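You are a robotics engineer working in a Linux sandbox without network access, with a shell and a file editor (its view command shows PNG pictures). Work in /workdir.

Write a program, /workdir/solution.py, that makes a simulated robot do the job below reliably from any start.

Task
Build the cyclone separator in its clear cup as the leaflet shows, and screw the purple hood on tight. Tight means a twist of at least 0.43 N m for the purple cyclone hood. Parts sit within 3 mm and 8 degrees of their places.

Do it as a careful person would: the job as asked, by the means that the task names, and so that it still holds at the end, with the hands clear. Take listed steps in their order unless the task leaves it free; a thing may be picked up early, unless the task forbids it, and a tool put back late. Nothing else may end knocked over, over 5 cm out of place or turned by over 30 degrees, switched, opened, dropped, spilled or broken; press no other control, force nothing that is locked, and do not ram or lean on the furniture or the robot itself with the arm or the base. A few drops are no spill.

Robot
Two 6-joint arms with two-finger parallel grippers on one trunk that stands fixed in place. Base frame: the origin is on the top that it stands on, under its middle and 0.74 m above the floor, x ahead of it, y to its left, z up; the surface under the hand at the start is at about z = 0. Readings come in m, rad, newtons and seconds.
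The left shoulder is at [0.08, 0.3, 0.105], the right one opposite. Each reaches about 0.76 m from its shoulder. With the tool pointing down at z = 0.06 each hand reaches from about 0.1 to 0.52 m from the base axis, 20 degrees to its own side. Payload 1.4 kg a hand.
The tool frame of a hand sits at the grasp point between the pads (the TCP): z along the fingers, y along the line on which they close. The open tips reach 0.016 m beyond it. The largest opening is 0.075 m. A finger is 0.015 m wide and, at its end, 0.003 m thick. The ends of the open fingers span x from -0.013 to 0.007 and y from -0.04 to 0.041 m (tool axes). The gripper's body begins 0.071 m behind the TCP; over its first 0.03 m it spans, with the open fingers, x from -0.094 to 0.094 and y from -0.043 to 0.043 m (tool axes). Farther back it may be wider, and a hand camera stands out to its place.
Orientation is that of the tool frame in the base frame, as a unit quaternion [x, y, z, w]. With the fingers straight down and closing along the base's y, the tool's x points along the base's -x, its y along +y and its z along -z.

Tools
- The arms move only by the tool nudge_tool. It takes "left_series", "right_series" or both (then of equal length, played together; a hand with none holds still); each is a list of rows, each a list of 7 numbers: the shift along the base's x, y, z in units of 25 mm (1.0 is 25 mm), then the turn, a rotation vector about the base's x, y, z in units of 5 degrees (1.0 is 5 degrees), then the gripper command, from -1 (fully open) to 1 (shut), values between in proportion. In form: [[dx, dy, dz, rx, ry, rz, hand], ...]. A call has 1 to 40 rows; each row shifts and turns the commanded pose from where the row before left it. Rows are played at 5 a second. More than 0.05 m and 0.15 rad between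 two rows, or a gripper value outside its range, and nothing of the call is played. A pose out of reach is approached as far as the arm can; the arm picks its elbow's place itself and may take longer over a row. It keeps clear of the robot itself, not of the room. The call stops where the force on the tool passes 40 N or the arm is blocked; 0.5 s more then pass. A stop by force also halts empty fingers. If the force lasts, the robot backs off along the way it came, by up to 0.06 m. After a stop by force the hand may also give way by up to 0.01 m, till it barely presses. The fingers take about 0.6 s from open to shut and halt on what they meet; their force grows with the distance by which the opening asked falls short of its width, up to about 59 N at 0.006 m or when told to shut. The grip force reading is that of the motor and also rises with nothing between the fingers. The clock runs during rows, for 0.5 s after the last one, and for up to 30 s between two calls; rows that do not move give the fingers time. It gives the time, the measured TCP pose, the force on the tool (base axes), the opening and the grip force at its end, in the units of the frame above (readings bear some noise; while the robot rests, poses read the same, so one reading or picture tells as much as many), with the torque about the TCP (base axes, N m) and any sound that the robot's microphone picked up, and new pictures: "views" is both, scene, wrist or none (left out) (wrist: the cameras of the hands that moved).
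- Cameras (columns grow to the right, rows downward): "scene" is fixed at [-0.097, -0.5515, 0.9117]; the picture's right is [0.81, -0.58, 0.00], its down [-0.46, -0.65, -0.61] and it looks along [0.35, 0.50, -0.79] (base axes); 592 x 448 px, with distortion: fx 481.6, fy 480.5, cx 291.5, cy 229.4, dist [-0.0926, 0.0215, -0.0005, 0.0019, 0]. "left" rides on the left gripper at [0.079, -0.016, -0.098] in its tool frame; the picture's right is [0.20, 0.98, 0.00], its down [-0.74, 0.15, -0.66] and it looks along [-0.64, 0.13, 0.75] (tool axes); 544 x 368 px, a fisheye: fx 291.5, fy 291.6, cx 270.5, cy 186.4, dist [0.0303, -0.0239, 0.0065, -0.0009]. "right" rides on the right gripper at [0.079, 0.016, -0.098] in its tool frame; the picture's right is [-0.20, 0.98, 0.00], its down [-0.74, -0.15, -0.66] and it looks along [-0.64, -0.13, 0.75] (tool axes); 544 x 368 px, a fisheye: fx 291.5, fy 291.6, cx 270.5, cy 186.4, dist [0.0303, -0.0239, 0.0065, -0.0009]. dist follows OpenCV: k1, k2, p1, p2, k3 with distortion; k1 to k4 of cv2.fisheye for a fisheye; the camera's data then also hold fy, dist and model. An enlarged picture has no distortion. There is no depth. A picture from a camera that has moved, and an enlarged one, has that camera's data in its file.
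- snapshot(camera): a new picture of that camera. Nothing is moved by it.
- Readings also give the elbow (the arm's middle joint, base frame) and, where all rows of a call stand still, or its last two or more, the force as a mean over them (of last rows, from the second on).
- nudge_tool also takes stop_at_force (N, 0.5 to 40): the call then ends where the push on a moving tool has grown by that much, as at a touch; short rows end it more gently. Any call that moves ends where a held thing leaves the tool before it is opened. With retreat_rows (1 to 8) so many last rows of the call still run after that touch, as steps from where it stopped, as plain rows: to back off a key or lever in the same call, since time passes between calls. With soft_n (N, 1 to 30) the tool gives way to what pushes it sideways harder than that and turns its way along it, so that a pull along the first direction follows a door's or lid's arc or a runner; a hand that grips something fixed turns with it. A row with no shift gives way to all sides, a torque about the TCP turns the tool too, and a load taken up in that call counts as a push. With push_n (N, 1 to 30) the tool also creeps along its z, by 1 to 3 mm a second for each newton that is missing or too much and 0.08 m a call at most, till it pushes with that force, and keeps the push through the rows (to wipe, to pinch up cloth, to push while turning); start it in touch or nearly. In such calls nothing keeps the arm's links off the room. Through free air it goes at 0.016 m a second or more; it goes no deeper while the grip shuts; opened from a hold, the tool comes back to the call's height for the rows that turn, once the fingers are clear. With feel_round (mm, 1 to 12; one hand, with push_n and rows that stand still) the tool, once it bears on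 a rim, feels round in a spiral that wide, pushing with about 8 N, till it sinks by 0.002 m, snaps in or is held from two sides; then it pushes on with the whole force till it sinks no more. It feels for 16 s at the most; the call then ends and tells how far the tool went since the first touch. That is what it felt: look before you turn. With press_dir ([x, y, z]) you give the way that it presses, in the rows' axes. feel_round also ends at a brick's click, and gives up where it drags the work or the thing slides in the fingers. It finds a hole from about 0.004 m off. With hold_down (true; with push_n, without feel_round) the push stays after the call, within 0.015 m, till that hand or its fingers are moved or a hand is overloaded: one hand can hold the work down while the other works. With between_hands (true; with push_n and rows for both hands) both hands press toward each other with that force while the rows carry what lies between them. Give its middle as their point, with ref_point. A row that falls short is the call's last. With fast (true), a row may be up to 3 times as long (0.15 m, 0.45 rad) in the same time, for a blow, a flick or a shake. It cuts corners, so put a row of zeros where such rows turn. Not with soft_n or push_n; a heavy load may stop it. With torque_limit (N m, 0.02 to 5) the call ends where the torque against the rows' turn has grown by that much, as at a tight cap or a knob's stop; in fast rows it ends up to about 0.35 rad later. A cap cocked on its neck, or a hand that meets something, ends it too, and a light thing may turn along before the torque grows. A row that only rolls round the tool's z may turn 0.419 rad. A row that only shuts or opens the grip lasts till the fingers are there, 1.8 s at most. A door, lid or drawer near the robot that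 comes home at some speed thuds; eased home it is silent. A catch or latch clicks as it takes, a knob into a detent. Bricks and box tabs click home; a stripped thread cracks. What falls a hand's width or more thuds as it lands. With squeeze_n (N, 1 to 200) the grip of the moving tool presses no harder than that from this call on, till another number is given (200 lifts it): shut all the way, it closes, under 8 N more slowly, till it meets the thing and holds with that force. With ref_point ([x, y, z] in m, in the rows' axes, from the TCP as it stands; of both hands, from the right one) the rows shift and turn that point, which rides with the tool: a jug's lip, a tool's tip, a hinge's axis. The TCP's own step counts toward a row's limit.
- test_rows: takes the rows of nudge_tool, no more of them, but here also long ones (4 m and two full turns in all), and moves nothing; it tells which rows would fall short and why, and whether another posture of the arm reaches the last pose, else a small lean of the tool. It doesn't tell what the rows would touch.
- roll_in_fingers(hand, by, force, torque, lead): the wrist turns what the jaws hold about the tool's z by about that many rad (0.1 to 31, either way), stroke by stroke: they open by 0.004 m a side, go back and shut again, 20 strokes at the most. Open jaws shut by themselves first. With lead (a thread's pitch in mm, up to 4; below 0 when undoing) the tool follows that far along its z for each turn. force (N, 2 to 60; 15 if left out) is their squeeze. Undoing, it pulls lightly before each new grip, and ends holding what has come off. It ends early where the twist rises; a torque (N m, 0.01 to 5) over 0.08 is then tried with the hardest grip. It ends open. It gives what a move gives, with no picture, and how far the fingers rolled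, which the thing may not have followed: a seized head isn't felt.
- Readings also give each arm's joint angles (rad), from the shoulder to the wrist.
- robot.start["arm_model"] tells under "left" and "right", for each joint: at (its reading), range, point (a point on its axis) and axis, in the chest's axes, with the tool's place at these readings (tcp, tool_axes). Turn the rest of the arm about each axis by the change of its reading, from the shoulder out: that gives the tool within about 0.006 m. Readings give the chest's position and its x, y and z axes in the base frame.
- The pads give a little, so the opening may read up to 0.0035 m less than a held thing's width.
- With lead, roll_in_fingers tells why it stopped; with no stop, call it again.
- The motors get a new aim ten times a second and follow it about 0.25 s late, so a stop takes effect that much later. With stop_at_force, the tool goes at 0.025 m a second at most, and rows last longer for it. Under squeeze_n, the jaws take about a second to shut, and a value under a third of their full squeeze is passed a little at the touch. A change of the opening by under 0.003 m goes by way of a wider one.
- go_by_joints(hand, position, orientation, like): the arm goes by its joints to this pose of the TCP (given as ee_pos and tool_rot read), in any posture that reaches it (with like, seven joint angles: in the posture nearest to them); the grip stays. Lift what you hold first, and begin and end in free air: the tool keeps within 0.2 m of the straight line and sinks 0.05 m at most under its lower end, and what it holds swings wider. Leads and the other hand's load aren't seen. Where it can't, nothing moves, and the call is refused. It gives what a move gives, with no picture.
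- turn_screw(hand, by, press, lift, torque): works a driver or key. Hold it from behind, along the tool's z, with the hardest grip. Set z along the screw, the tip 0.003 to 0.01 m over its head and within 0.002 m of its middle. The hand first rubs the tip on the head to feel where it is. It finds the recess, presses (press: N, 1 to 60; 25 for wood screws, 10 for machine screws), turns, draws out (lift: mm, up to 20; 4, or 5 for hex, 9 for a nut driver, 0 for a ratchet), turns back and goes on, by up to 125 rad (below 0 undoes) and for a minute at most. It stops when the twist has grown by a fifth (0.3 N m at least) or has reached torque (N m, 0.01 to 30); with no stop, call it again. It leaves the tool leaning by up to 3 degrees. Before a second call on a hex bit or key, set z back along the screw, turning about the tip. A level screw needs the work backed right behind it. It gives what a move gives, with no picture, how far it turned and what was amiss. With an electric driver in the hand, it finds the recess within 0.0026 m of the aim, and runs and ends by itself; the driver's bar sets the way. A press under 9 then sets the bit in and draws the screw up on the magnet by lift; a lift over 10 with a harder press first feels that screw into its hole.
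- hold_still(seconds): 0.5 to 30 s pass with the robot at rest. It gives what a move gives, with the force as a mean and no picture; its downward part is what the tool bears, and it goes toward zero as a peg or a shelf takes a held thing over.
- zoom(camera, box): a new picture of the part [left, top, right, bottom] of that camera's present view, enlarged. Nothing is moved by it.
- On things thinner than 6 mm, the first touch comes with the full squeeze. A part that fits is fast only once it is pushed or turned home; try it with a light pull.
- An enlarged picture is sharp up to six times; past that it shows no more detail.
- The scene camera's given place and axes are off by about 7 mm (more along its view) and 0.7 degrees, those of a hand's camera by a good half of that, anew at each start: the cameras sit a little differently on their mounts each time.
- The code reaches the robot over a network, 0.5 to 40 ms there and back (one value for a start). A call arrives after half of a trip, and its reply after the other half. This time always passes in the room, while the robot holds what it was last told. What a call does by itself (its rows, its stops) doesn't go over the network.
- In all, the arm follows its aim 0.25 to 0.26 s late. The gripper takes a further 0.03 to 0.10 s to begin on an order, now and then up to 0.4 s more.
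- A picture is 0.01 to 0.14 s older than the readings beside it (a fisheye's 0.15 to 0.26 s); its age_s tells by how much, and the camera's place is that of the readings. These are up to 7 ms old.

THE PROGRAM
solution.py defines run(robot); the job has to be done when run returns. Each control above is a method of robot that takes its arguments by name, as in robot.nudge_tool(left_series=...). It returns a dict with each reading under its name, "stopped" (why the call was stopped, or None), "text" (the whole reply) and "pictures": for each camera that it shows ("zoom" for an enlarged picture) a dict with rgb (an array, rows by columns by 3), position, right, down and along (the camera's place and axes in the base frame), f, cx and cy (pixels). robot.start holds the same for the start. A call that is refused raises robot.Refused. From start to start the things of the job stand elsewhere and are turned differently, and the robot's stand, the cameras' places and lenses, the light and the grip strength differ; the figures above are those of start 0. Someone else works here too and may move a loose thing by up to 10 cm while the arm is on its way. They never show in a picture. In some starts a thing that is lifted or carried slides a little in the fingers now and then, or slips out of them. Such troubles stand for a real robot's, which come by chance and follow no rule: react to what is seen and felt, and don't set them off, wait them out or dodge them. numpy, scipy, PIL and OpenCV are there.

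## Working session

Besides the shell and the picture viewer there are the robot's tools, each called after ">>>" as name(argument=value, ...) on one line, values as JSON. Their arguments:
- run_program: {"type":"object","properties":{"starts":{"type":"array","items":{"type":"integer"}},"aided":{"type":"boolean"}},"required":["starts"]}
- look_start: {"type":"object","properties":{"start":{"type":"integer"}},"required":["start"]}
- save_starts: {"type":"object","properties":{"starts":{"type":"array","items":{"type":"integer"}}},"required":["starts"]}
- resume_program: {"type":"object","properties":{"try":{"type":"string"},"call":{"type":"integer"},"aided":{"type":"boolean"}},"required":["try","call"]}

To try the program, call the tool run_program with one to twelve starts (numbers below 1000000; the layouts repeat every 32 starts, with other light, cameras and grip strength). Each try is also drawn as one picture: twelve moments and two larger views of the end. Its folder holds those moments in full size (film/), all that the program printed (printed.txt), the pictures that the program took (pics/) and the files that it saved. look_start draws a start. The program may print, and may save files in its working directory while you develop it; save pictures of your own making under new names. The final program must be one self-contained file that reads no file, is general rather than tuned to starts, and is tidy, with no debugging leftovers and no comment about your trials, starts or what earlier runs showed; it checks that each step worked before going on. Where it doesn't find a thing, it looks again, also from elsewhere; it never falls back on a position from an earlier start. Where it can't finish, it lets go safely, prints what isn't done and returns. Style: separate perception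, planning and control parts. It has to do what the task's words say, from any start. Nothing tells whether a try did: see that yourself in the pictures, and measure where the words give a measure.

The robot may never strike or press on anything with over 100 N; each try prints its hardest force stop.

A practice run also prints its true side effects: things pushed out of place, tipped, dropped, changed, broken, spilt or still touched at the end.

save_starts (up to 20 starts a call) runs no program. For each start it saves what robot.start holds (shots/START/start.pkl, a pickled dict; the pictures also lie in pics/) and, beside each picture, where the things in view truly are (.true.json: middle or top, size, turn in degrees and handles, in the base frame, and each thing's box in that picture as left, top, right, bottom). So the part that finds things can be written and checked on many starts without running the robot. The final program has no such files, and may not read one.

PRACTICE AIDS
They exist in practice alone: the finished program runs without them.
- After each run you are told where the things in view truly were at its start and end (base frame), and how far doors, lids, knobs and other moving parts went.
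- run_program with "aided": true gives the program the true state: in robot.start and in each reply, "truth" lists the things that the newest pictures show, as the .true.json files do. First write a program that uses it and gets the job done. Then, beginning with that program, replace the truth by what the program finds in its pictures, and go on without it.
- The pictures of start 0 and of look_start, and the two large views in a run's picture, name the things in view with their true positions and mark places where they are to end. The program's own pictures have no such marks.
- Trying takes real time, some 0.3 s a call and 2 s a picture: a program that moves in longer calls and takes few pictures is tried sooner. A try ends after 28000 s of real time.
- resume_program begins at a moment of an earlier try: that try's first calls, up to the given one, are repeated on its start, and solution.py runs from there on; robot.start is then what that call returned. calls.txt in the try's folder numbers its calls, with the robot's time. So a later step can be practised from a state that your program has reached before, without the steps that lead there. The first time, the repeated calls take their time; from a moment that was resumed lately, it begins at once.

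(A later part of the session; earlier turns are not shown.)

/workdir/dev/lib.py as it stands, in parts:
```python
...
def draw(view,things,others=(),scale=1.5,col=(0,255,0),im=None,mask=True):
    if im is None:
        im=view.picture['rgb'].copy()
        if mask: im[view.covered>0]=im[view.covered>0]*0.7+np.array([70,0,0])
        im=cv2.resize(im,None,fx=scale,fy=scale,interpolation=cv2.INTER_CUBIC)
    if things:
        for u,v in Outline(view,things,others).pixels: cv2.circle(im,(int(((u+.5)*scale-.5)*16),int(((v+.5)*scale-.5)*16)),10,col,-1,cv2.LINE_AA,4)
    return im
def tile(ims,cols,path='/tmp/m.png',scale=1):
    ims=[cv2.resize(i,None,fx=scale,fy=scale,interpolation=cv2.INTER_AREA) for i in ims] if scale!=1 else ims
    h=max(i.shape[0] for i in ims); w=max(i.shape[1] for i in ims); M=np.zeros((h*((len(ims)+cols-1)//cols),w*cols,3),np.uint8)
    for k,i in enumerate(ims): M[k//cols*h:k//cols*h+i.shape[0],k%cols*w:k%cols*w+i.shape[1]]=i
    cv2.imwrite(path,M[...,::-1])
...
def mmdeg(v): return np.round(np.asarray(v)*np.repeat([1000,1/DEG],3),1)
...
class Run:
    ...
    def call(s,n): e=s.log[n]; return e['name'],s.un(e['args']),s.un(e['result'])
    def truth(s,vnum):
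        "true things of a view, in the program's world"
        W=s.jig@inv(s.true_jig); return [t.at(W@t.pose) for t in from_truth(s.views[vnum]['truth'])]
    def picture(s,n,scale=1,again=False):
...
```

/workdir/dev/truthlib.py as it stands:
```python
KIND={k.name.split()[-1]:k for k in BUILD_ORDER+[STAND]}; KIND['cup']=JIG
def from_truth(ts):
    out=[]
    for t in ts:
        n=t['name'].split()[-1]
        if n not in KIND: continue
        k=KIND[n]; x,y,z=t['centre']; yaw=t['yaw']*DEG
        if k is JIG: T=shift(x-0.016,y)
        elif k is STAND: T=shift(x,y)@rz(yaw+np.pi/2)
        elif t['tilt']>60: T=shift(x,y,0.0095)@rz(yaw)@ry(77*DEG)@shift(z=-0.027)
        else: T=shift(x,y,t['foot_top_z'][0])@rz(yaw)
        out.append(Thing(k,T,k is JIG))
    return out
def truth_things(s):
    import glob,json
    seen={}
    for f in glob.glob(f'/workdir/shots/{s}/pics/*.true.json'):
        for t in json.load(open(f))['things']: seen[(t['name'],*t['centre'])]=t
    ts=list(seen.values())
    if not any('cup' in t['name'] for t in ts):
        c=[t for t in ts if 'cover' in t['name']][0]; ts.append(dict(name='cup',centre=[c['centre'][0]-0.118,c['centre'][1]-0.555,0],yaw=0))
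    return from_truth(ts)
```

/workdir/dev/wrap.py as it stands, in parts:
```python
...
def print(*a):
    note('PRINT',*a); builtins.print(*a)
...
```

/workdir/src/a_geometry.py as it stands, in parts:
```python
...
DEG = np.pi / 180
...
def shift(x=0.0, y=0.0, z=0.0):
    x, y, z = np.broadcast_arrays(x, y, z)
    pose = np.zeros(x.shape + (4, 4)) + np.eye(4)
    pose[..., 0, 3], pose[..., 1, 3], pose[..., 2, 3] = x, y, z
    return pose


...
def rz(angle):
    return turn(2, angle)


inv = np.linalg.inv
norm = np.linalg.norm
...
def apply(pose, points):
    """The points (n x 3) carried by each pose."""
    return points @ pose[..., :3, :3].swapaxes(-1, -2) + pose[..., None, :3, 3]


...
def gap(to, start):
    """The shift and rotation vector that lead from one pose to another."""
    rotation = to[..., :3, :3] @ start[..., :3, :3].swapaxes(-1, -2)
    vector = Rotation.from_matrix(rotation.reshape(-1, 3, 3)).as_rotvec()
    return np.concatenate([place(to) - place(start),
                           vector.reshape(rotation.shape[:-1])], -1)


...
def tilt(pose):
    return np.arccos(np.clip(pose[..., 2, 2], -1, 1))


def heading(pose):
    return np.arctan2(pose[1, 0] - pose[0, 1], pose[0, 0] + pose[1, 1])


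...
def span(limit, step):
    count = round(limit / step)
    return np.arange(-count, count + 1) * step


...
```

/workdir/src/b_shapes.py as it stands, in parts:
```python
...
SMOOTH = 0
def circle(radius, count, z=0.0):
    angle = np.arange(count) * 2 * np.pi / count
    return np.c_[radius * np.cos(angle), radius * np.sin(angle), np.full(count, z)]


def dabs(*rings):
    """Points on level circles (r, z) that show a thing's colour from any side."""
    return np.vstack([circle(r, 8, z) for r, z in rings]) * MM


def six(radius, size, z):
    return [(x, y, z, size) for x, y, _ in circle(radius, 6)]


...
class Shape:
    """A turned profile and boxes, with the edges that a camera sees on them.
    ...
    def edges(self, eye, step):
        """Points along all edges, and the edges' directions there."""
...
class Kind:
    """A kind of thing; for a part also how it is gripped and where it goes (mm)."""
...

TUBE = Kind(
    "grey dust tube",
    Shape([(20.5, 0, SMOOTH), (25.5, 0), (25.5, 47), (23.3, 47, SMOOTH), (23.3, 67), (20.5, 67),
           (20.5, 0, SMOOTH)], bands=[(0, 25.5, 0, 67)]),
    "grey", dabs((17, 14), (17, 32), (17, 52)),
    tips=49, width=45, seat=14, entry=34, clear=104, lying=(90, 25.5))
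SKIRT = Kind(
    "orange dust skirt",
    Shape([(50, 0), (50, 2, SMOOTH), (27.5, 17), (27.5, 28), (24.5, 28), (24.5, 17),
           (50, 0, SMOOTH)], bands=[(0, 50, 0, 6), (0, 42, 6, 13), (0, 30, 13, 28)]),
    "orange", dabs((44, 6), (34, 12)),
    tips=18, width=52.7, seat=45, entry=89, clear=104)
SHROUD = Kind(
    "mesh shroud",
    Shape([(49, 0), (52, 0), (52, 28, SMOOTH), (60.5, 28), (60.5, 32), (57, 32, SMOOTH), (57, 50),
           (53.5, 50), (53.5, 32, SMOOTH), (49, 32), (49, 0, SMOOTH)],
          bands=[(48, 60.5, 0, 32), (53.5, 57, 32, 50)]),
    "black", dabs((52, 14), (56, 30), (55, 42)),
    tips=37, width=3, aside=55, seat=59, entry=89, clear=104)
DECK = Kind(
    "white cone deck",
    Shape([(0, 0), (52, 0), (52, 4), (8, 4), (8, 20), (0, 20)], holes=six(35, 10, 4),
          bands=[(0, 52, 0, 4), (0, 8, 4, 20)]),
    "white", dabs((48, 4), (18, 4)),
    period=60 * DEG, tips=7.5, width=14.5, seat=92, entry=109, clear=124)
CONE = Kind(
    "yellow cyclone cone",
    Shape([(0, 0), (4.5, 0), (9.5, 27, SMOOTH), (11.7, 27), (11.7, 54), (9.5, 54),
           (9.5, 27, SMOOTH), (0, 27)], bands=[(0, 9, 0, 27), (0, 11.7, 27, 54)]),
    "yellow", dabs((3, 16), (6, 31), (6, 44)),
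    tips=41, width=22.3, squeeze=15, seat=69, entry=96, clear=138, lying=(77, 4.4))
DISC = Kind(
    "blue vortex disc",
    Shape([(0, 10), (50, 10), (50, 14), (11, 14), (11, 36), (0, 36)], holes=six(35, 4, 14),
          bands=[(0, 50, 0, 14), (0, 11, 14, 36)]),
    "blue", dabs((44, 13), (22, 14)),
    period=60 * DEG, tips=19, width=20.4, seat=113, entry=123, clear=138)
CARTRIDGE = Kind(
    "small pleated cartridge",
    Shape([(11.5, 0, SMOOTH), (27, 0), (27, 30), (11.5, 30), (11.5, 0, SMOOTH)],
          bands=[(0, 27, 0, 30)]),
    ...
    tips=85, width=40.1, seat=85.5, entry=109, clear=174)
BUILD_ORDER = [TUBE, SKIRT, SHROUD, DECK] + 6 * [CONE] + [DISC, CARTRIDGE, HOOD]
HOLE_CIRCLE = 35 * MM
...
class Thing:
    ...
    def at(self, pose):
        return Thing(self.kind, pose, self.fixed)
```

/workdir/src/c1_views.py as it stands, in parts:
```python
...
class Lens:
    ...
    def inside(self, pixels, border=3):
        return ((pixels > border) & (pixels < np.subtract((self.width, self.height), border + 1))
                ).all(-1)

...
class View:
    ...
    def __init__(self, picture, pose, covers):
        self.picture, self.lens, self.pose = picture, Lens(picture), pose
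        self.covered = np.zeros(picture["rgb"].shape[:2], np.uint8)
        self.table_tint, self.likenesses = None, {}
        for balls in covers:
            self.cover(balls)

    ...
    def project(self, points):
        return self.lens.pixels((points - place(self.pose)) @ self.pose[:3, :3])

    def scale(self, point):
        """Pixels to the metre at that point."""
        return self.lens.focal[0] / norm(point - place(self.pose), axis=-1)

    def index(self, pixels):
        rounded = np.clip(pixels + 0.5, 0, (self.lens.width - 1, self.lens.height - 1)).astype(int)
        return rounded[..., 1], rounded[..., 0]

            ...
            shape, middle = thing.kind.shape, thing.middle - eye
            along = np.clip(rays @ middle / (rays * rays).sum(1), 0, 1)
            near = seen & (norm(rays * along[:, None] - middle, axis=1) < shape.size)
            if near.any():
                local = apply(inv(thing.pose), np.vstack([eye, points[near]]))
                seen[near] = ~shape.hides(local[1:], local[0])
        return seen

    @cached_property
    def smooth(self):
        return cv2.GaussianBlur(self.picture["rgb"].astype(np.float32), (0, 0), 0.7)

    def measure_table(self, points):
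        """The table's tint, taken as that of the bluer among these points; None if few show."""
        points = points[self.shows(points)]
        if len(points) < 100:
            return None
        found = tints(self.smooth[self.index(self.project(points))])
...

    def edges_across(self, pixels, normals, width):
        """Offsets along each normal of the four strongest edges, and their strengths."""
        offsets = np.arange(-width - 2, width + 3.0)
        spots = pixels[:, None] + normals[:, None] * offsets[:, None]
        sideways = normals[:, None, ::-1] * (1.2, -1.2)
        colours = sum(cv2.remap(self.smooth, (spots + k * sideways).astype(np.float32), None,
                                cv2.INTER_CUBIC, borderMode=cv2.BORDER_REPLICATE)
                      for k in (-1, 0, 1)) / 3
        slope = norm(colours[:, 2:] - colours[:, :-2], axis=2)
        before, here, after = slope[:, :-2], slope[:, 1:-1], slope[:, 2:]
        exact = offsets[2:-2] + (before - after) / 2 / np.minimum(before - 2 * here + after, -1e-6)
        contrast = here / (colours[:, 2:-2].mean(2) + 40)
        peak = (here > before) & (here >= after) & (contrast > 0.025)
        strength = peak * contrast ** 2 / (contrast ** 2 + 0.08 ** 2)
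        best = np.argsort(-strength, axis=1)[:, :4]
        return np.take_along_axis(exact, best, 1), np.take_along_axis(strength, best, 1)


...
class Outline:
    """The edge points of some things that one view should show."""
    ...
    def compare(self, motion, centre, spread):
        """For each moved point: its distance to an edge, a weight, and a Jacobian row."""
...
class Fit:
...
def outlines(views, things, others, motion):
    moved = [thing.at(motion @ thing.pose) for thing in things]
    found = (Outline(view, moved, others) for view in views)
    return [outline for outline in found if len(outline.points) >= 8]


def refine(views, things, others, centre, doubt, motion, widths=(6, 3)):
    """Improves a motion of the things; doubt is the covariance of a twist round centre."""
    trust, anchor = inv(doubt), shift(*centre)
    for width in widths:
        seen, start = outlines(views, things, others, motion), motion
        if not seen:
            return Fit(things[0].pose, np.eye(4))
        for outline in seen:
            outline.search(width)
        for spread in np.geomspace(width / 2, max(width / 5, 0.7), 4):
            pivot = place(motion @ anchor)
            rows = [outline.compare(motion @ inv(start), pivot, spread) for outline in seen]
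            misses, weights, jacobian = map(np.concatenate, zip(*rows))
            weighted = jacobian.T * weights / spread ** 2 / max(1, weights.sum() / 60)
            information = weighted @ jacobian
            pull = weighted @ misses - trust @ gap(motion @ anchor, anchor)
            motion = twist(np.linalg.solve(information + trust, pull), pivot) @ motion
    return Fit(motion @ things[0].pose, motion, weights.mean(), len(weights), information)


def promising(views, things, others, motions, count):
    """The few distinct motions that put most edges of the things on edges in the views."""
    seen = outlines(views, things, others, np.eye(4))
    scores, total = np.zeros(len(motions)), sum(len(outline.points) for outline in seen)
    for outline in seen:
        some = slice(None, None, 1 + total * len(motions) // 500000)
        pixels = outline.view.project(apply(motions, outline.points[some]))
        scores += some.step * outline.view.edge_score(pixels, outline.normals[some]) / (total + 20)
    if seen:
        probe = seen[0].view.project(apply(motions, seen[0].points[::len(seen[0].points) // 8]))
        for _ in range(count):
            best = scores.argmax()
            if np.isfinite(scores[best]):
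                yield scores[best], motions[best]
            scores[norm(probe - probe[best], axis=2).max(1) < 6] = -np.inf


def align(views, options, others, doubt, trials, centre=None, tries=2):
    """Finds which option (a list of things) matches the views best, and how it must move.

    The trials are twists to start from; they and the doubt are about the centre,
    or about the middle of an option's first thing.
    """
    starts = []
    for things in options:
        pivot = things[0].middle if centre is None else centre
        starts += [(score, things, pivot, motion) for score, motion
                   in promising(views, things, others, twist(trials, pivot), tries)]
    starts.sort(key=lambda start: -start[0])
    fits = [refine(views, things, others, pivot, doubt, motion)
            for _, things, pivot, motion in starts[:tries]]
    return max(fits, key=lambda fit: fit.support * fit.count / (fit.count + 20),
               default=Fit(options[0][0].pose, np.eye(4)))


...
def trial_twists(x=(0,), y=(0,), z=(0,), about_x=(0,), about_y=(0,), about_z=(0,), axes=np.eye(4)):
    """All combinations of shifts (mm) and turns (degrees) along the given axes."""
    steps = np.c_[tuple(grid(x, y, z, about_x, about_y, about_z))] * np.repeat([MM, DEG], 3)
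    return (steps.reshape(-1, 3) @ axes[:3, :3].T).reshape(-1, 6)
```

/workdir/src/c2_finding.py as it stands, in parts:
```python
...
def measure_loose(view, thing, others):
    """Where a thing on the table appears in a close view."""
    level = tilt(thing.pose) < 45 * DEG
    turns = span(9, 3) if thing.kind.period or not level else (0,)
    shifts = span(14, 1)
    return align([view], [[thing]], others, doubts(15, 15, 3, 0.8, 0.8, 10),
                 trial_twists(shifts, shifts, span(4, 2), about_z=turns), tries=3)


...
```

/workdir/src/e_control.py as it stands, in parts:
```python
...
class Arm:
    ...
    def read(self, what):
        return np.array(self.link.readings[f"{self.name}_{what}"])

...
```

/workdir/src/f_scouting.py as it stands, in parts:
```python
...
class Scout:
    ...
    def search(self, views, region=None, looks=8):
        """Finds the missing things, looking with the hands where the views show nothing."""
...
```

View /tmp/m.png

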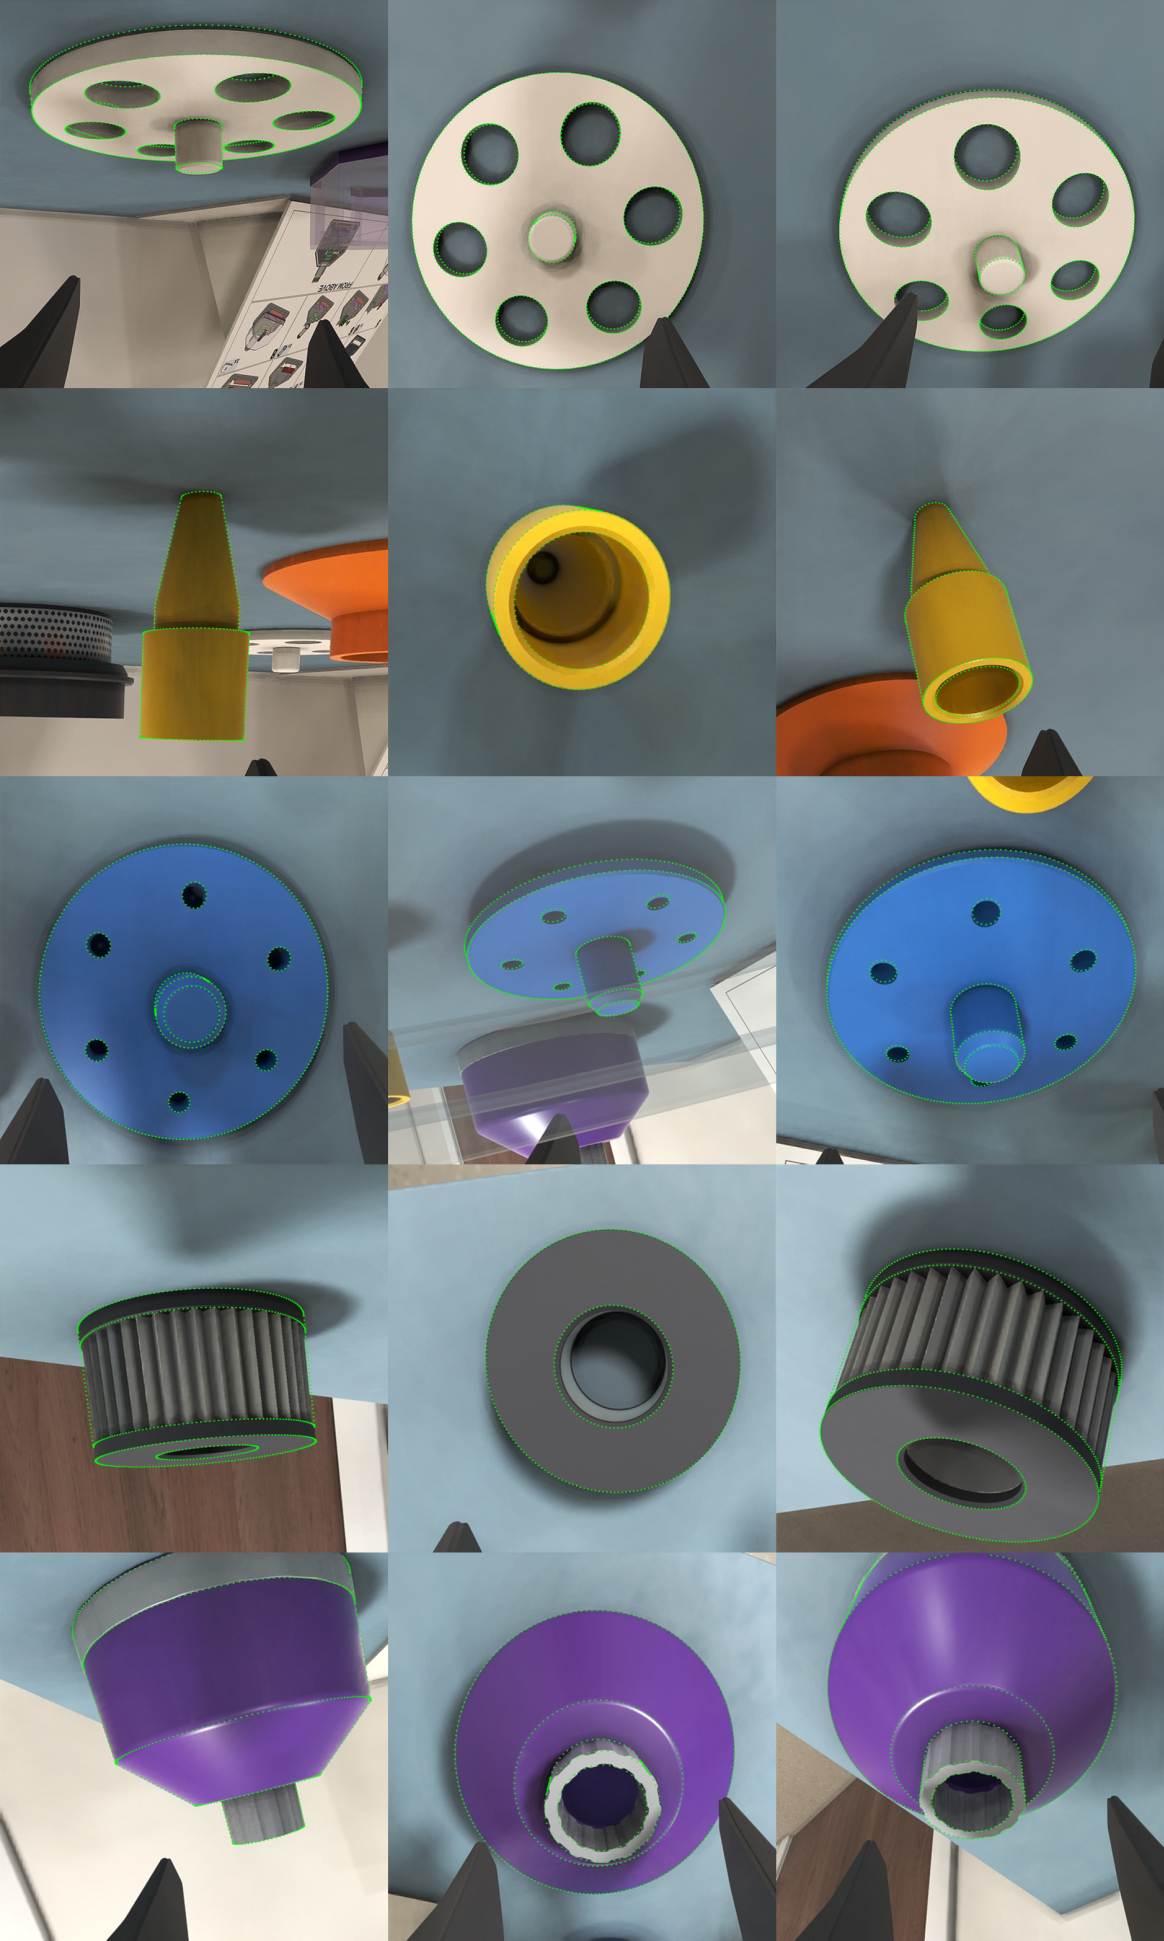

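```bash
cd /workdir; python3 - <<'EOF'
import re
s=open('src/b_shapes.py').read()
a=s.index('TUBE = Kind('); b=s.index('BUILD_ORDER =')
new='''TUBE = Kind(
    "grey dust tube",
    Shape([(20.1, 0, SMOOTH), (25.5, 0), (25.5, 43.2), (23, 43.2, SMOOTH), (23, 65.7),
           (22, 67, SMOOTH), (20.1, 67), (20.1, 0, SMOOTH)], bands=[(0, 25.5, 0, 67)]),
    "grey", dabs((17, 14), (17, 32), (17, 52)),
    tips=49, width=45, seat=14, entry=34, clear=104, lying=(90, 25.5))
SKIRT = Kind(
    "orange dust skirt",
    Shape([(50, 0), (50, 3), (27, 15.5), (27, 28), (23.6, 28), (23.6, 13), (50, 0, SMOOTH)],
          bands=[(0, 50, 0, 6), (0, 44, 6, 13), (0, 30, 13, 28)]),
    "orange", dabs((44, 6), (34, 12)),
    tips=18, width=52.7, seat=45, entry=89, clear=104)
SHROUD = Kind(
    "mesh shroud",
    Shape([(46, 0), (48.6, 0), (48.6, 24, SMOOTH), (55.2, 24), (57, 30, SMOOTH), (60.5, 30),
           (60.5, 32), (56, 32, SMOOTH), (56, 50), (54.4, 50), (53, 33.2, SMOOTH), (46, 33.2),
           (46, 0, SMOOTH)], bands=[(46, 49, 0, 24), (46, 60.5, 24, 33), (53, 56, 33, 50)]),
    "black", dabs((48, 14), (56, 30), (55, 42)),
    tips=37, width=3, aside=54.5, seat=59, entry=89, clear=104)
DECK = Kind(
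    "white cone deck",
    Shape([(0, 0), (52, 0), (52, 6), (7.9, 6), (7.9, 19.4), (0, 19.4)], holes=six(35, 10, 6),
          rings=six(35, 10, 0), bands=[(0, 52, 0, 6), (0, 8, 6, 20)]),
    "white", dabs((48, 6), (18, 6)),
    period=60 * DEG, tips=9, width=14.5, seat=92, entry=109, clear=124)
CONE = Kind(
    "yellow cyclone cone",
    Shape([(0, 0), (4.4, 0), (9.5, 24, SMOOTH), (9.5, 30, SMOOTH), (12, 30), (12, 54), (9.1, 54),
           (9.1, 27, SMOOTH), (0, 27)], bands=[(0, 9.5, 0, 30), (0, 12, 30, 54)]),
    "yellow", dabs((3, 16), (6, 31), (6, 44)),
    tips=42, width=22.3, squeeze=15, seat=68, entry=98, clear=138, lying=(76, 4.3))
DISC = Kind(
    "blue vortex disc",
    Shape([(0, 9), (50, 9), (50, 12.3), (10.9, 12.3), (10.9, 32.5), (8.4, 36), (0, 36)],
          holes=six(35.2, 3.9, 12.5), bands=[(0, 50, 0, 13), (0, 11, 13, 36)]),
    "blue", dabs((44, 13), (22, 13)),
    period=60 * DEG, tips=19, width=20.4, seat=113, entry=122, clear=138)
CARTRIDGE = Kind(
    "small pleated cartridge",
    Shape([(11.5, 0, SMOOTH), (27, 0), (27, 3.7), (27, 26.6), (27, 30), (12.6, 30),
           (11.5, 29, SMOOTH), (11.5, 0, SMOOTH)], bands=[(0, 27, 0, 30)]),
    "charcoal", dabs((20, 8), (20, 26)),
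    tips=12, width=52.9, seat=126, entry=149, clear=164, lying=(90, 27))
HOOD = Kind(
    "purple cyclone hood",
    Shape([(0, 0), (65, 0), (65, 12.2), (65, 53.5), (34.2, 81.8), (20.4, 81.8), (20.4, 106),
           (15.8, 106), (15.8, 81.8, SMOOTH), (0, 81.8)],
          bands=[(0, 65, 0, 58), (0, 58, 58, 70), (0, 45, 70, 82), (0, 21, 82, 106)]),
    "purple", dabs((52, 25), (48, 55)),
    tips=85, width=40.1, seat=85.5, entry=109, clear=174)
'''
s=s[:a]+new+s[b:]
open('src/b_shapes.py','w').write(s)
EOF
cat > /tmp/t1.py <<'EOF'
exec(open('/workdir/dev/lib.py').read())
for rn in map(int,sys.argv[1:]):
  R=Run(rn)
  for e in R.log:
    if e['name'] in('measure_loose','measure_held','measure_seated'):
        name,a,r=R.call(e['n']); f=globals()[name](*a); v=a[0][-1] if isinstance(a[0],list) else a[0]
        c=[t for t in R.truth(v.num) if t.kind is a[1].kind]
        if not c: continue
        t=min(c,key=lambda t:norm(t.middle-a[1].middle))
        print(e['n'],name[8:],a[1].kind.name.split()[-1],'%.2f->%.2f'%(r.support,f.support),np.round((a[1].at(f.pose).middle-t.middle)*1000,1),'tilt %.1f'%(tilt(f.pose)/DEG),end=' | ' if e['n']%2 else '\n')
EOF
python3 /tmp/t1.py 22 23
```

```text
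51 loose tube 0.57->0.79 [ 3.1 -0.4  0.8] tilt 0.4 | 53 held tube 0.52->0.75 [1.9 0.2 2.5] tilt 0.2 | 54 held tube 0.54->0.81 [ 1.7 -0.6  1.4] tilt 1.2
57 seated tube 0.70->0.83 [1.1 0.  1.2] tilt 0.1 | 71 loose skirt 0.52->0.57 [1.4 3.3 1.1] tilt 0.8 | 86 loose skirt 0.49->0.83 [0.8 3.2 0.7] tilt 0.7
101 loose skirt 0.56->0.83 [ 0.3  2.7 -0.2] tilt 0.7 | 103 held skirt 0.49->0.83 [0.3 2.5 1.9] tilt 0.5 | 104 held skirt 0.48->0.83 [ 1.  -0.8  2.3] tilt 1.5
107 seated skirt 0.72->0.78 [0.8 0.1 1.5] tilt 0.1 | 121 loose skirt 0.60->0.73 [ 0.  -0.5  0.1] tilt 0.1 | 123 held skirt 0.48->0.80 [ 0.9 -0.5  1.7] tilt 0.1 | 124 held skirt 0.48->0.82 [ 0.9 -1.1  1.4] tilt 0.7
127 seated skirt 0.70->0.80 [ 0.4 -0.6  1.4] tilt 0.4 | 140 loose shroud 0.47->0.72 [1.5 1.7 0.7] tilt 0.6
154 loose shroud 0.45->0.74 [1.7 2.3 0.9] tilt 0.7
168 loose shroud 0.50->0.72 [1.7 1.2 1. ] tilt 0.5
182 loose shroud 0.47->0.73 [2.  1.5 1.9] tilt 0.7
196 loose shroud 0.49->0.76 [1.3 1.7 1.6] tilt 0.5
210 loose shroud 0.51->0.72 [2.  0.6 0.9] tilt 0.6
224 loose shroud 0.52->0.74 [1.9 1.2 1.6] tilt 0.6
37 loose tube 0.54->0.78 [2.1 1.  0.1] tilt 0.4 | 38 loose tube 0.75->0.79 [ 0.2  1.  -0. ] tilt 0.2
39 loose tube 0.40->0.47 [-0.7  0.8  2.4] tilt 0.3 | 40 loose tube 0.53->0.81 [ 0.2 -0.3  1.3] tilt 0.2
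41 loose tube 0.57->0.80 [2.3 0.4 1.4] tilt 0.4 | 42 loose skirt 0.55->0.86 [0.3 0.8 2. ] tilt 0.6
43 loose skirt 0.59->0.80 [-1.2  1.9  0.3] tilt 0.7 | 44 loose skirt 0.61->0.85 [-0.8  1.5  1.8] tilt 0.2
45 loose skirt 0.47->0.75 [-2.3  2.7  2.2] tilt 1.0 | 46 loose skirt 0.54->0.76 [-2.   1.5  1.5] tilt 0.6
47 loose shroud 0.61->0.57 [-3.6 -0.3  1.6] tilt 0.6 | 48 loose shroud 0.41->0.79 [-0.7  0.7  1.4] tilt 0.4
49 loose shroud 0.47->0.61 [-0.3  0.4  0.3] tilt 0.4 | 50 loose shroud 0.47->0.77 [ 1.5 -0.3  1.9] tilt 0.4
51 loose shroud 0.51->0.75 [-0.5  2.4  0.8] tilt 0.7 | 52 loose deck 0.71->0.78 [1.6 1.9 1.7] tilt 0.5
53 loose deck 0.84->0.79 [-0.4  1.5  2.4] tilt 0.5 | 54 loose deck 0.75->0.79 [-0.1  2.1  1.4] tilt 0.7
55 loose deck 0.74->0.81 [2.3 2.6 2.6] tilt 0.6 | 56 loose deck 0.80->0.81 [1.1 2.7 1.9] tilt 0.8
57 loose cone 0.54->0.72 [-2.  -1.3  3.3] tilt 0.2 | 58 loose cone 0.35->0.84 [ 0.9 -0.8  3.2] tilt 0.1
59 loose cone 0.55->0.68 [ 0.2 -1.4  2.3] tilt 0.3 | 60 loose cone 0.39->0.25 [-0.1  6.1  3.2] tilt 1.9
61 loose cone 0.62->0.69 [-0.5 -0.4  1.5] tilt 0.2 | 62 loose cone 0.47->0.84 [-0.6  3.   1.8] tilt 0.9
63 loose cone 0.60->0.84 [-1.5  1.   1.2] tilt 0.5 | 64 loose cone 0.62->0.78 [-1.5  1.4  2. ] tilt 0.2
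65 loose cone 0.42->0.70 [-1.8  2.8  1.5] tilt 0.6 | 66 loose cone 0.56->0.68 [-3.1  0.2  1. ] tilt 0.6
67 loose disc 0.82->0.72 [10.9  3.3  0.9] tilt 2.6 | 68 loose disc 0.77->0.80 [-0.1 -0.7  1.8] tilt 0.2
69 loose disc 0.52->0.36 [-1.4  7.6  3.8] tilt 0.7 | 70 loose disc 0.57->0.70 [-0.3 -1.3  2. ] tilt 0.6
71 loose disc 0.63->0.73 [0.2 0.3 3.1] tilt 0.4 | 72 loose cartridge 0.62->0.71 [ 0.  -1.1 -0.7] tilt 0.5
73 loose cartridge 0.81->0.83 [-2.5 -1.8  1.5] tilt 1.4 | 74 loose cartridge 0.61->0.74 [-1.2 -2.5  3.5] tilt 0.5
75 loose cartridge 0.64->0.70 [ 4.1 -0.9  4.2] tilt 0.7 | 76 loose cartridge 0.60->0.72 [ 0.3 -2.6  2.2] tilt 0.4
77 loose hood 0.34->0.70 [1.8 1.5 4.7] tilt 0.5 | 78 loose hood 0.19->0.66 [-0.5 -0.2  1.4] tilt 0.2
79 loose hood 0.35->0.64 [ 0.2 -2.4  4. ] tilt 0.3 | 80 loose hood 0.36->0.68 [1.  1.  5.5] tilt 0.3
81 loose hood 0.27->0.63 [ 2.1 -0.4  4.6] tilt 0.5 | 
```

```bash
cd /workdir; python3 - <<'EOF'
s=open('src/c1_views.py').read()
s=s.replace('''        self.table_tint, self.likenesses = None, {}
''','''        self.table_tint, self.likenesses, self.edges = None, {}, {}
''')
a=s.index('    @cached_property\n    def edge_maps'); b=s.index('    def edges_across')
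s=s[:a]+'''    def coarseness(self, point):
        """By how much the picture is shrunk for a first search round that point."""
        return int(np.clip(round(self.scale(point) / 1300), 2, 6))

    def edge_maps(self, shrink):
        """For twelve directions, how much of an edge lies near each pixel of the shrunk picture."""
        if shrink not in self.edges:
            image = cv2.GaussianBlur(self.smooth, (0, 0), 0.4 * shrink)
            dx, dy = (cv2.Sobel(image, cv2.CV_32F, i, 1 - i) * shrink / 8 for i in (1, 0))
            xx, xy, yy, level = (
                cv2.resize(values.sum(2), None, None, 1 / shrink, 1 / shrink, cv2.INTER_AREA)
                for values in (dx * dx, dx * dy, dy * dy, image / 3))
            strength = (xx + yy) / (level + 40) ** 2
            strength /= strength + 0.08 ** 2
            angle = np.arctan2(2 * xy, xx - yy) / 2
            maps = []
            for direction in np.arange(12, dtype=np.float32) * np.pi / 12:
                near = cv2.GaussianBlur(strength * np.cos(angle - direction) ** 12, (0, 0), 0.9)
                maps.append(1.5 * (near - 0.7 * cv2.blur(near, (15, 15))))
            self.edges[shrink] = np.array(maps, np.float16)
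        return self.edges[shrink]

    def edge_score(self, pixels, normals, shrink):
        """How well each set of pixels lies on edges that run across the normals."""
        direction = np.round(np.arctan2(normals[:, 1], normals[:, 0]) / (np.pi / 12)).astype(int)
        rows, columns = self.index(pixels)
        usable = self.lens.inside(pixels) & (self.covered[rows, columns] == 0)
        maps = self.edge_maps(shrink)
        values = maps[direction % 12, np.minimum(rows // shrink, maps.shape[1] - 1),
                      np.minimum(columns // shrink, maps.shape[2] - 1)]
        return (values * usable).sum(-1, dtype=float)

'''+s[b:]
s=s.replace('''def refine(views, things, others, centre, doubt, motion, widths=(6, 3)):
    """Improves a motion of the things; doubt is the covariance of a twist round centre."""
    trust, anchor = inv(doubt), shift(*centre)
    for width in widths:
''','''def refine(views, things, others, centre, doubt, motion):
    """Improves a motion of the things; doubt is the covariance of a twist round centre."""
    trust, anchor, first = inv(doubt), shift(*centre), things[0]
    shrink = max(view.coarseness(first.middle) for view in views)
    for width in sorted({3 * shrink, 6, 3}, reverse=True):
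''')
s=s.replace('''            return Fit(things[0].pose, np.eye(4))
        for outline in seen:''','''            return Fit(first.pose, np.eye(4))
        for outline in seen:''')
s=s.replace('''    return Fit(motion @ things[0].pose, motion, weights.mean(), len(weights), information)
''','''    pose = motion @ first.pose
    if not first.kind.period:
        pose = pose @ rz(-heading(inv(first.pose) @ pose))
    return Fit(pose, motion, weights.mean(), len(weights), information)
''')
a=s.index('def promising'); b=s.index('def align')
s=s[:a]+'''def promising(views, things, others, motions, count):
    """The few distinct motions that put most edges of the things on edges in the views."""
    seen = outlines(views, things, others, np.eye(4))
    if not seen:
        return
    scores, total = np.zeros(len(motions)), sum(len(outline.points) for outline in seen)
    for outline in seen:
        view, step = outline.view, 1 + total * len(motions) // 800000
        shrink = view.coarseness(things[0].middle)
        pixels = view.project(apply(motions, outline.points[::step]))
        scores += step * view.edge_score(pixels, outline.normals[::step], shrink) / (total + 20)
    probe = view.project(apply(motions, outline.points[::len(outline.points) // 8]))
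    for _ in range(count):
        best = scores.argmax()
        if np.isfinite(scores[best]):
            yield scores[best], motions[best]
        scores[norm(probe - probe[best], axis=2).max(1) < 3 * shrink] = -np.inf


'''+s[b:]
open('src/c1_views.py','w').write(s)
s=open('src/c2_finding.py').read()
s=s.replace("trial_twists(shifts, shifts, span(4, 2), about_z=turns), tries=3)","trial_twists(shifts, shifts, span(3, 3), about_z=turns), tries=3)")
open('src/c2_finding.py','w').write(s)
EOF
python3 /tmp/t1.py 22 23 | tr '|' '\n' | awk '{split($4,a,"->"); if (a[2]<0.7) print}'; python3 - <<'EOF'
exec(open('/workdir/dev/lib.py').read())
R=Run(23)
for e in R.log:
    if e['name'] in('measure_camera',):
        name,a,r=R.call(e['n']); t=time.time(); f=globals()[name](*a); print(e['n'],'%.2f %.2f'%(r[1].support,f[1].support),'%.1f'%norm(mmdeg(gap(f[0],r[0]))[:3]),end=' | ')
EOF
```

```text
 71 loose skirt 0.52->0.56 [1.4 3.3 1.1] tilt 0.7 
39 loose tube 0.40->0.46 [-0.2  1.1  2.3] tilt 0.3 
49 loose shroud 0.47->0.61 [-0.3  0.4  0.3] tilt 0.4 
 50 loose shroud 0.47->0.57 [ 1.7 -1.6  0.5] tilt 0.7
59 loose cone 0.55->0.68 [ 0.2 -1.4  2.3] tilt 0.3 
 60 loose cone 0.39->0.28 [-1.5  6.4  3. ] tilt 1.6
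61 loose cone 0.62->0.57 [ 1.2  1.  -0.1] tilt 1.1 
65 loose cone 0.42->0.60 [-1.8  4.8 -0.2] tilt 0.4 
 66 loose cone 0.56->0.68 [-3.   0.2  1.1] tilt 0.6
69 loose disc 0.52->0.60 [-1.5  1.8  4.6] tilt 0.8 
75 loose cartridge 0.64->0.69 [ 4.1 -0.9  4.2] tilt 0.7 
77 loose hood 0.34->0.67 [2.2 1.4 4.8] tilt 0.2 
 78 loose hood 0.19->0.66 [-0.5 -0.2  1.4] tilt 0.2
79 loose hood 0.35->0.62 [ 0.2 -2.6  3.9] tilt 0.2 
 80 loose hood 0.36->0.62 [1.3 1.4 5.1] tilt 0.5
81 loose hood 0.27->0.62 [ 2.1 -0.4  4.6] tilt 0.4 
 
1 0.69 0.69 0.0 | 2 0.70 0.70 0.1 | 3 0.70 0.70 0.0 | 4 0.70 0.70 0.0 | 5 0.75 0.75 0.0 | 6 0.74 0.74 0.0 | 7 0.74 0.74 0.0 | 8 0.67 0.67 0.3 | 9 0.70 0.70 0.0 | 10 0.71 0.71 0.0 | 11 0.69 0.69 0.0 | 12 0.70 0.70 0.0 | 13 0.76 0.76 0.0 | 15 0.71 0.71 0.1 | 16 0.75 0.75 0.0 | 17 0.71 0.71 0.8 | 18 0.71 0.71 0.0 | 19 0.74 0.74 0.0 | 20 0.75 0.75 0.0 | 21 0.70 0.70 0.2 | 22 0.74 0.74 0.0 | 23 0.74 0.74 0.1 | 24 0.74 0.74 0.0 | 25 0.70 0.71 0.0 | 26 0.74 0.74 0.0 | 
```

```bash
cd /workdir; python3 - <<'EOF'
exec(open('/workdir/dev/lib.py').read())
R=Run(23); Q=Run(22)
tile([Q.picture(71,0.9,True)]+[R.picture(n,0.9,True) for n in (50,60,61,65,69)],3)
EOF
```

```text
(no output)
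```

View /tmp/m.png

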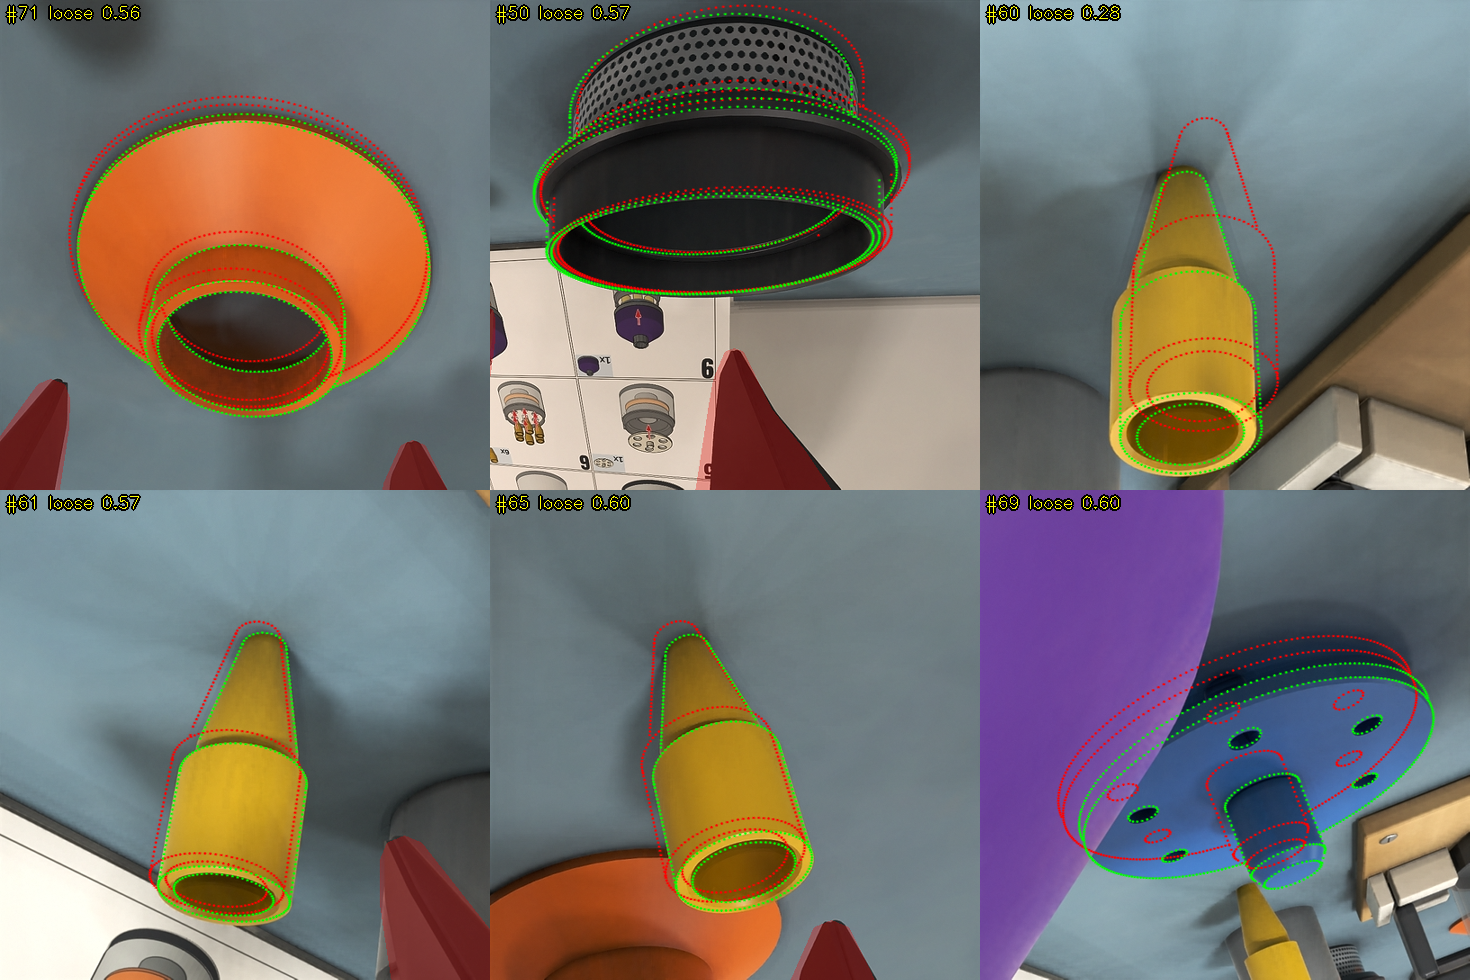

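```bash
cd /workdir; cat > /tmp/w.py <<'EOF'
exec(open('/workdir/dev/lib.py').read())
def wpic(R,n,scale=1.7):
    name,a,r=R.call(n); r=globals()[name](*a); v=a[0][-1] if isinstance(a[0],list) else a[0]
    o=Outline(v,[a[1].at(r.pose)],a[2]); o.search(3); m,w,_=o.compare(np.eye(4),a[1].middle,0.7)
    im=draw(v,[],scale=scale)
    for (x,y),ww in zip(o.pixels,w): cv2.circle(im,(int(((x+.5)*scale-.5)*16),int(((y+.5)*scale-.5)*16)),14,(int(255*(1-ww)),int(255*ww),0),-1,cv2.LINE_AA,4)
    print(n,r.support,w.mean(),v.picture.get('age_s'),v.scale(a[1].middle)); return im
if __name__=='__main__': tile([wpic(Run(int(x.split(':')[0])),int(x.split(':')[1])) for x in sys.argv[1:]],2)
EOF
python3 /tmp/w.py 22:71 23:60
```

```text
71 0.555645889737296 0.6426773510804332 0.235 3835.1315138154173
60 0.2757341919700917 0.21796510032553748 0.184 5742.948028330004
```

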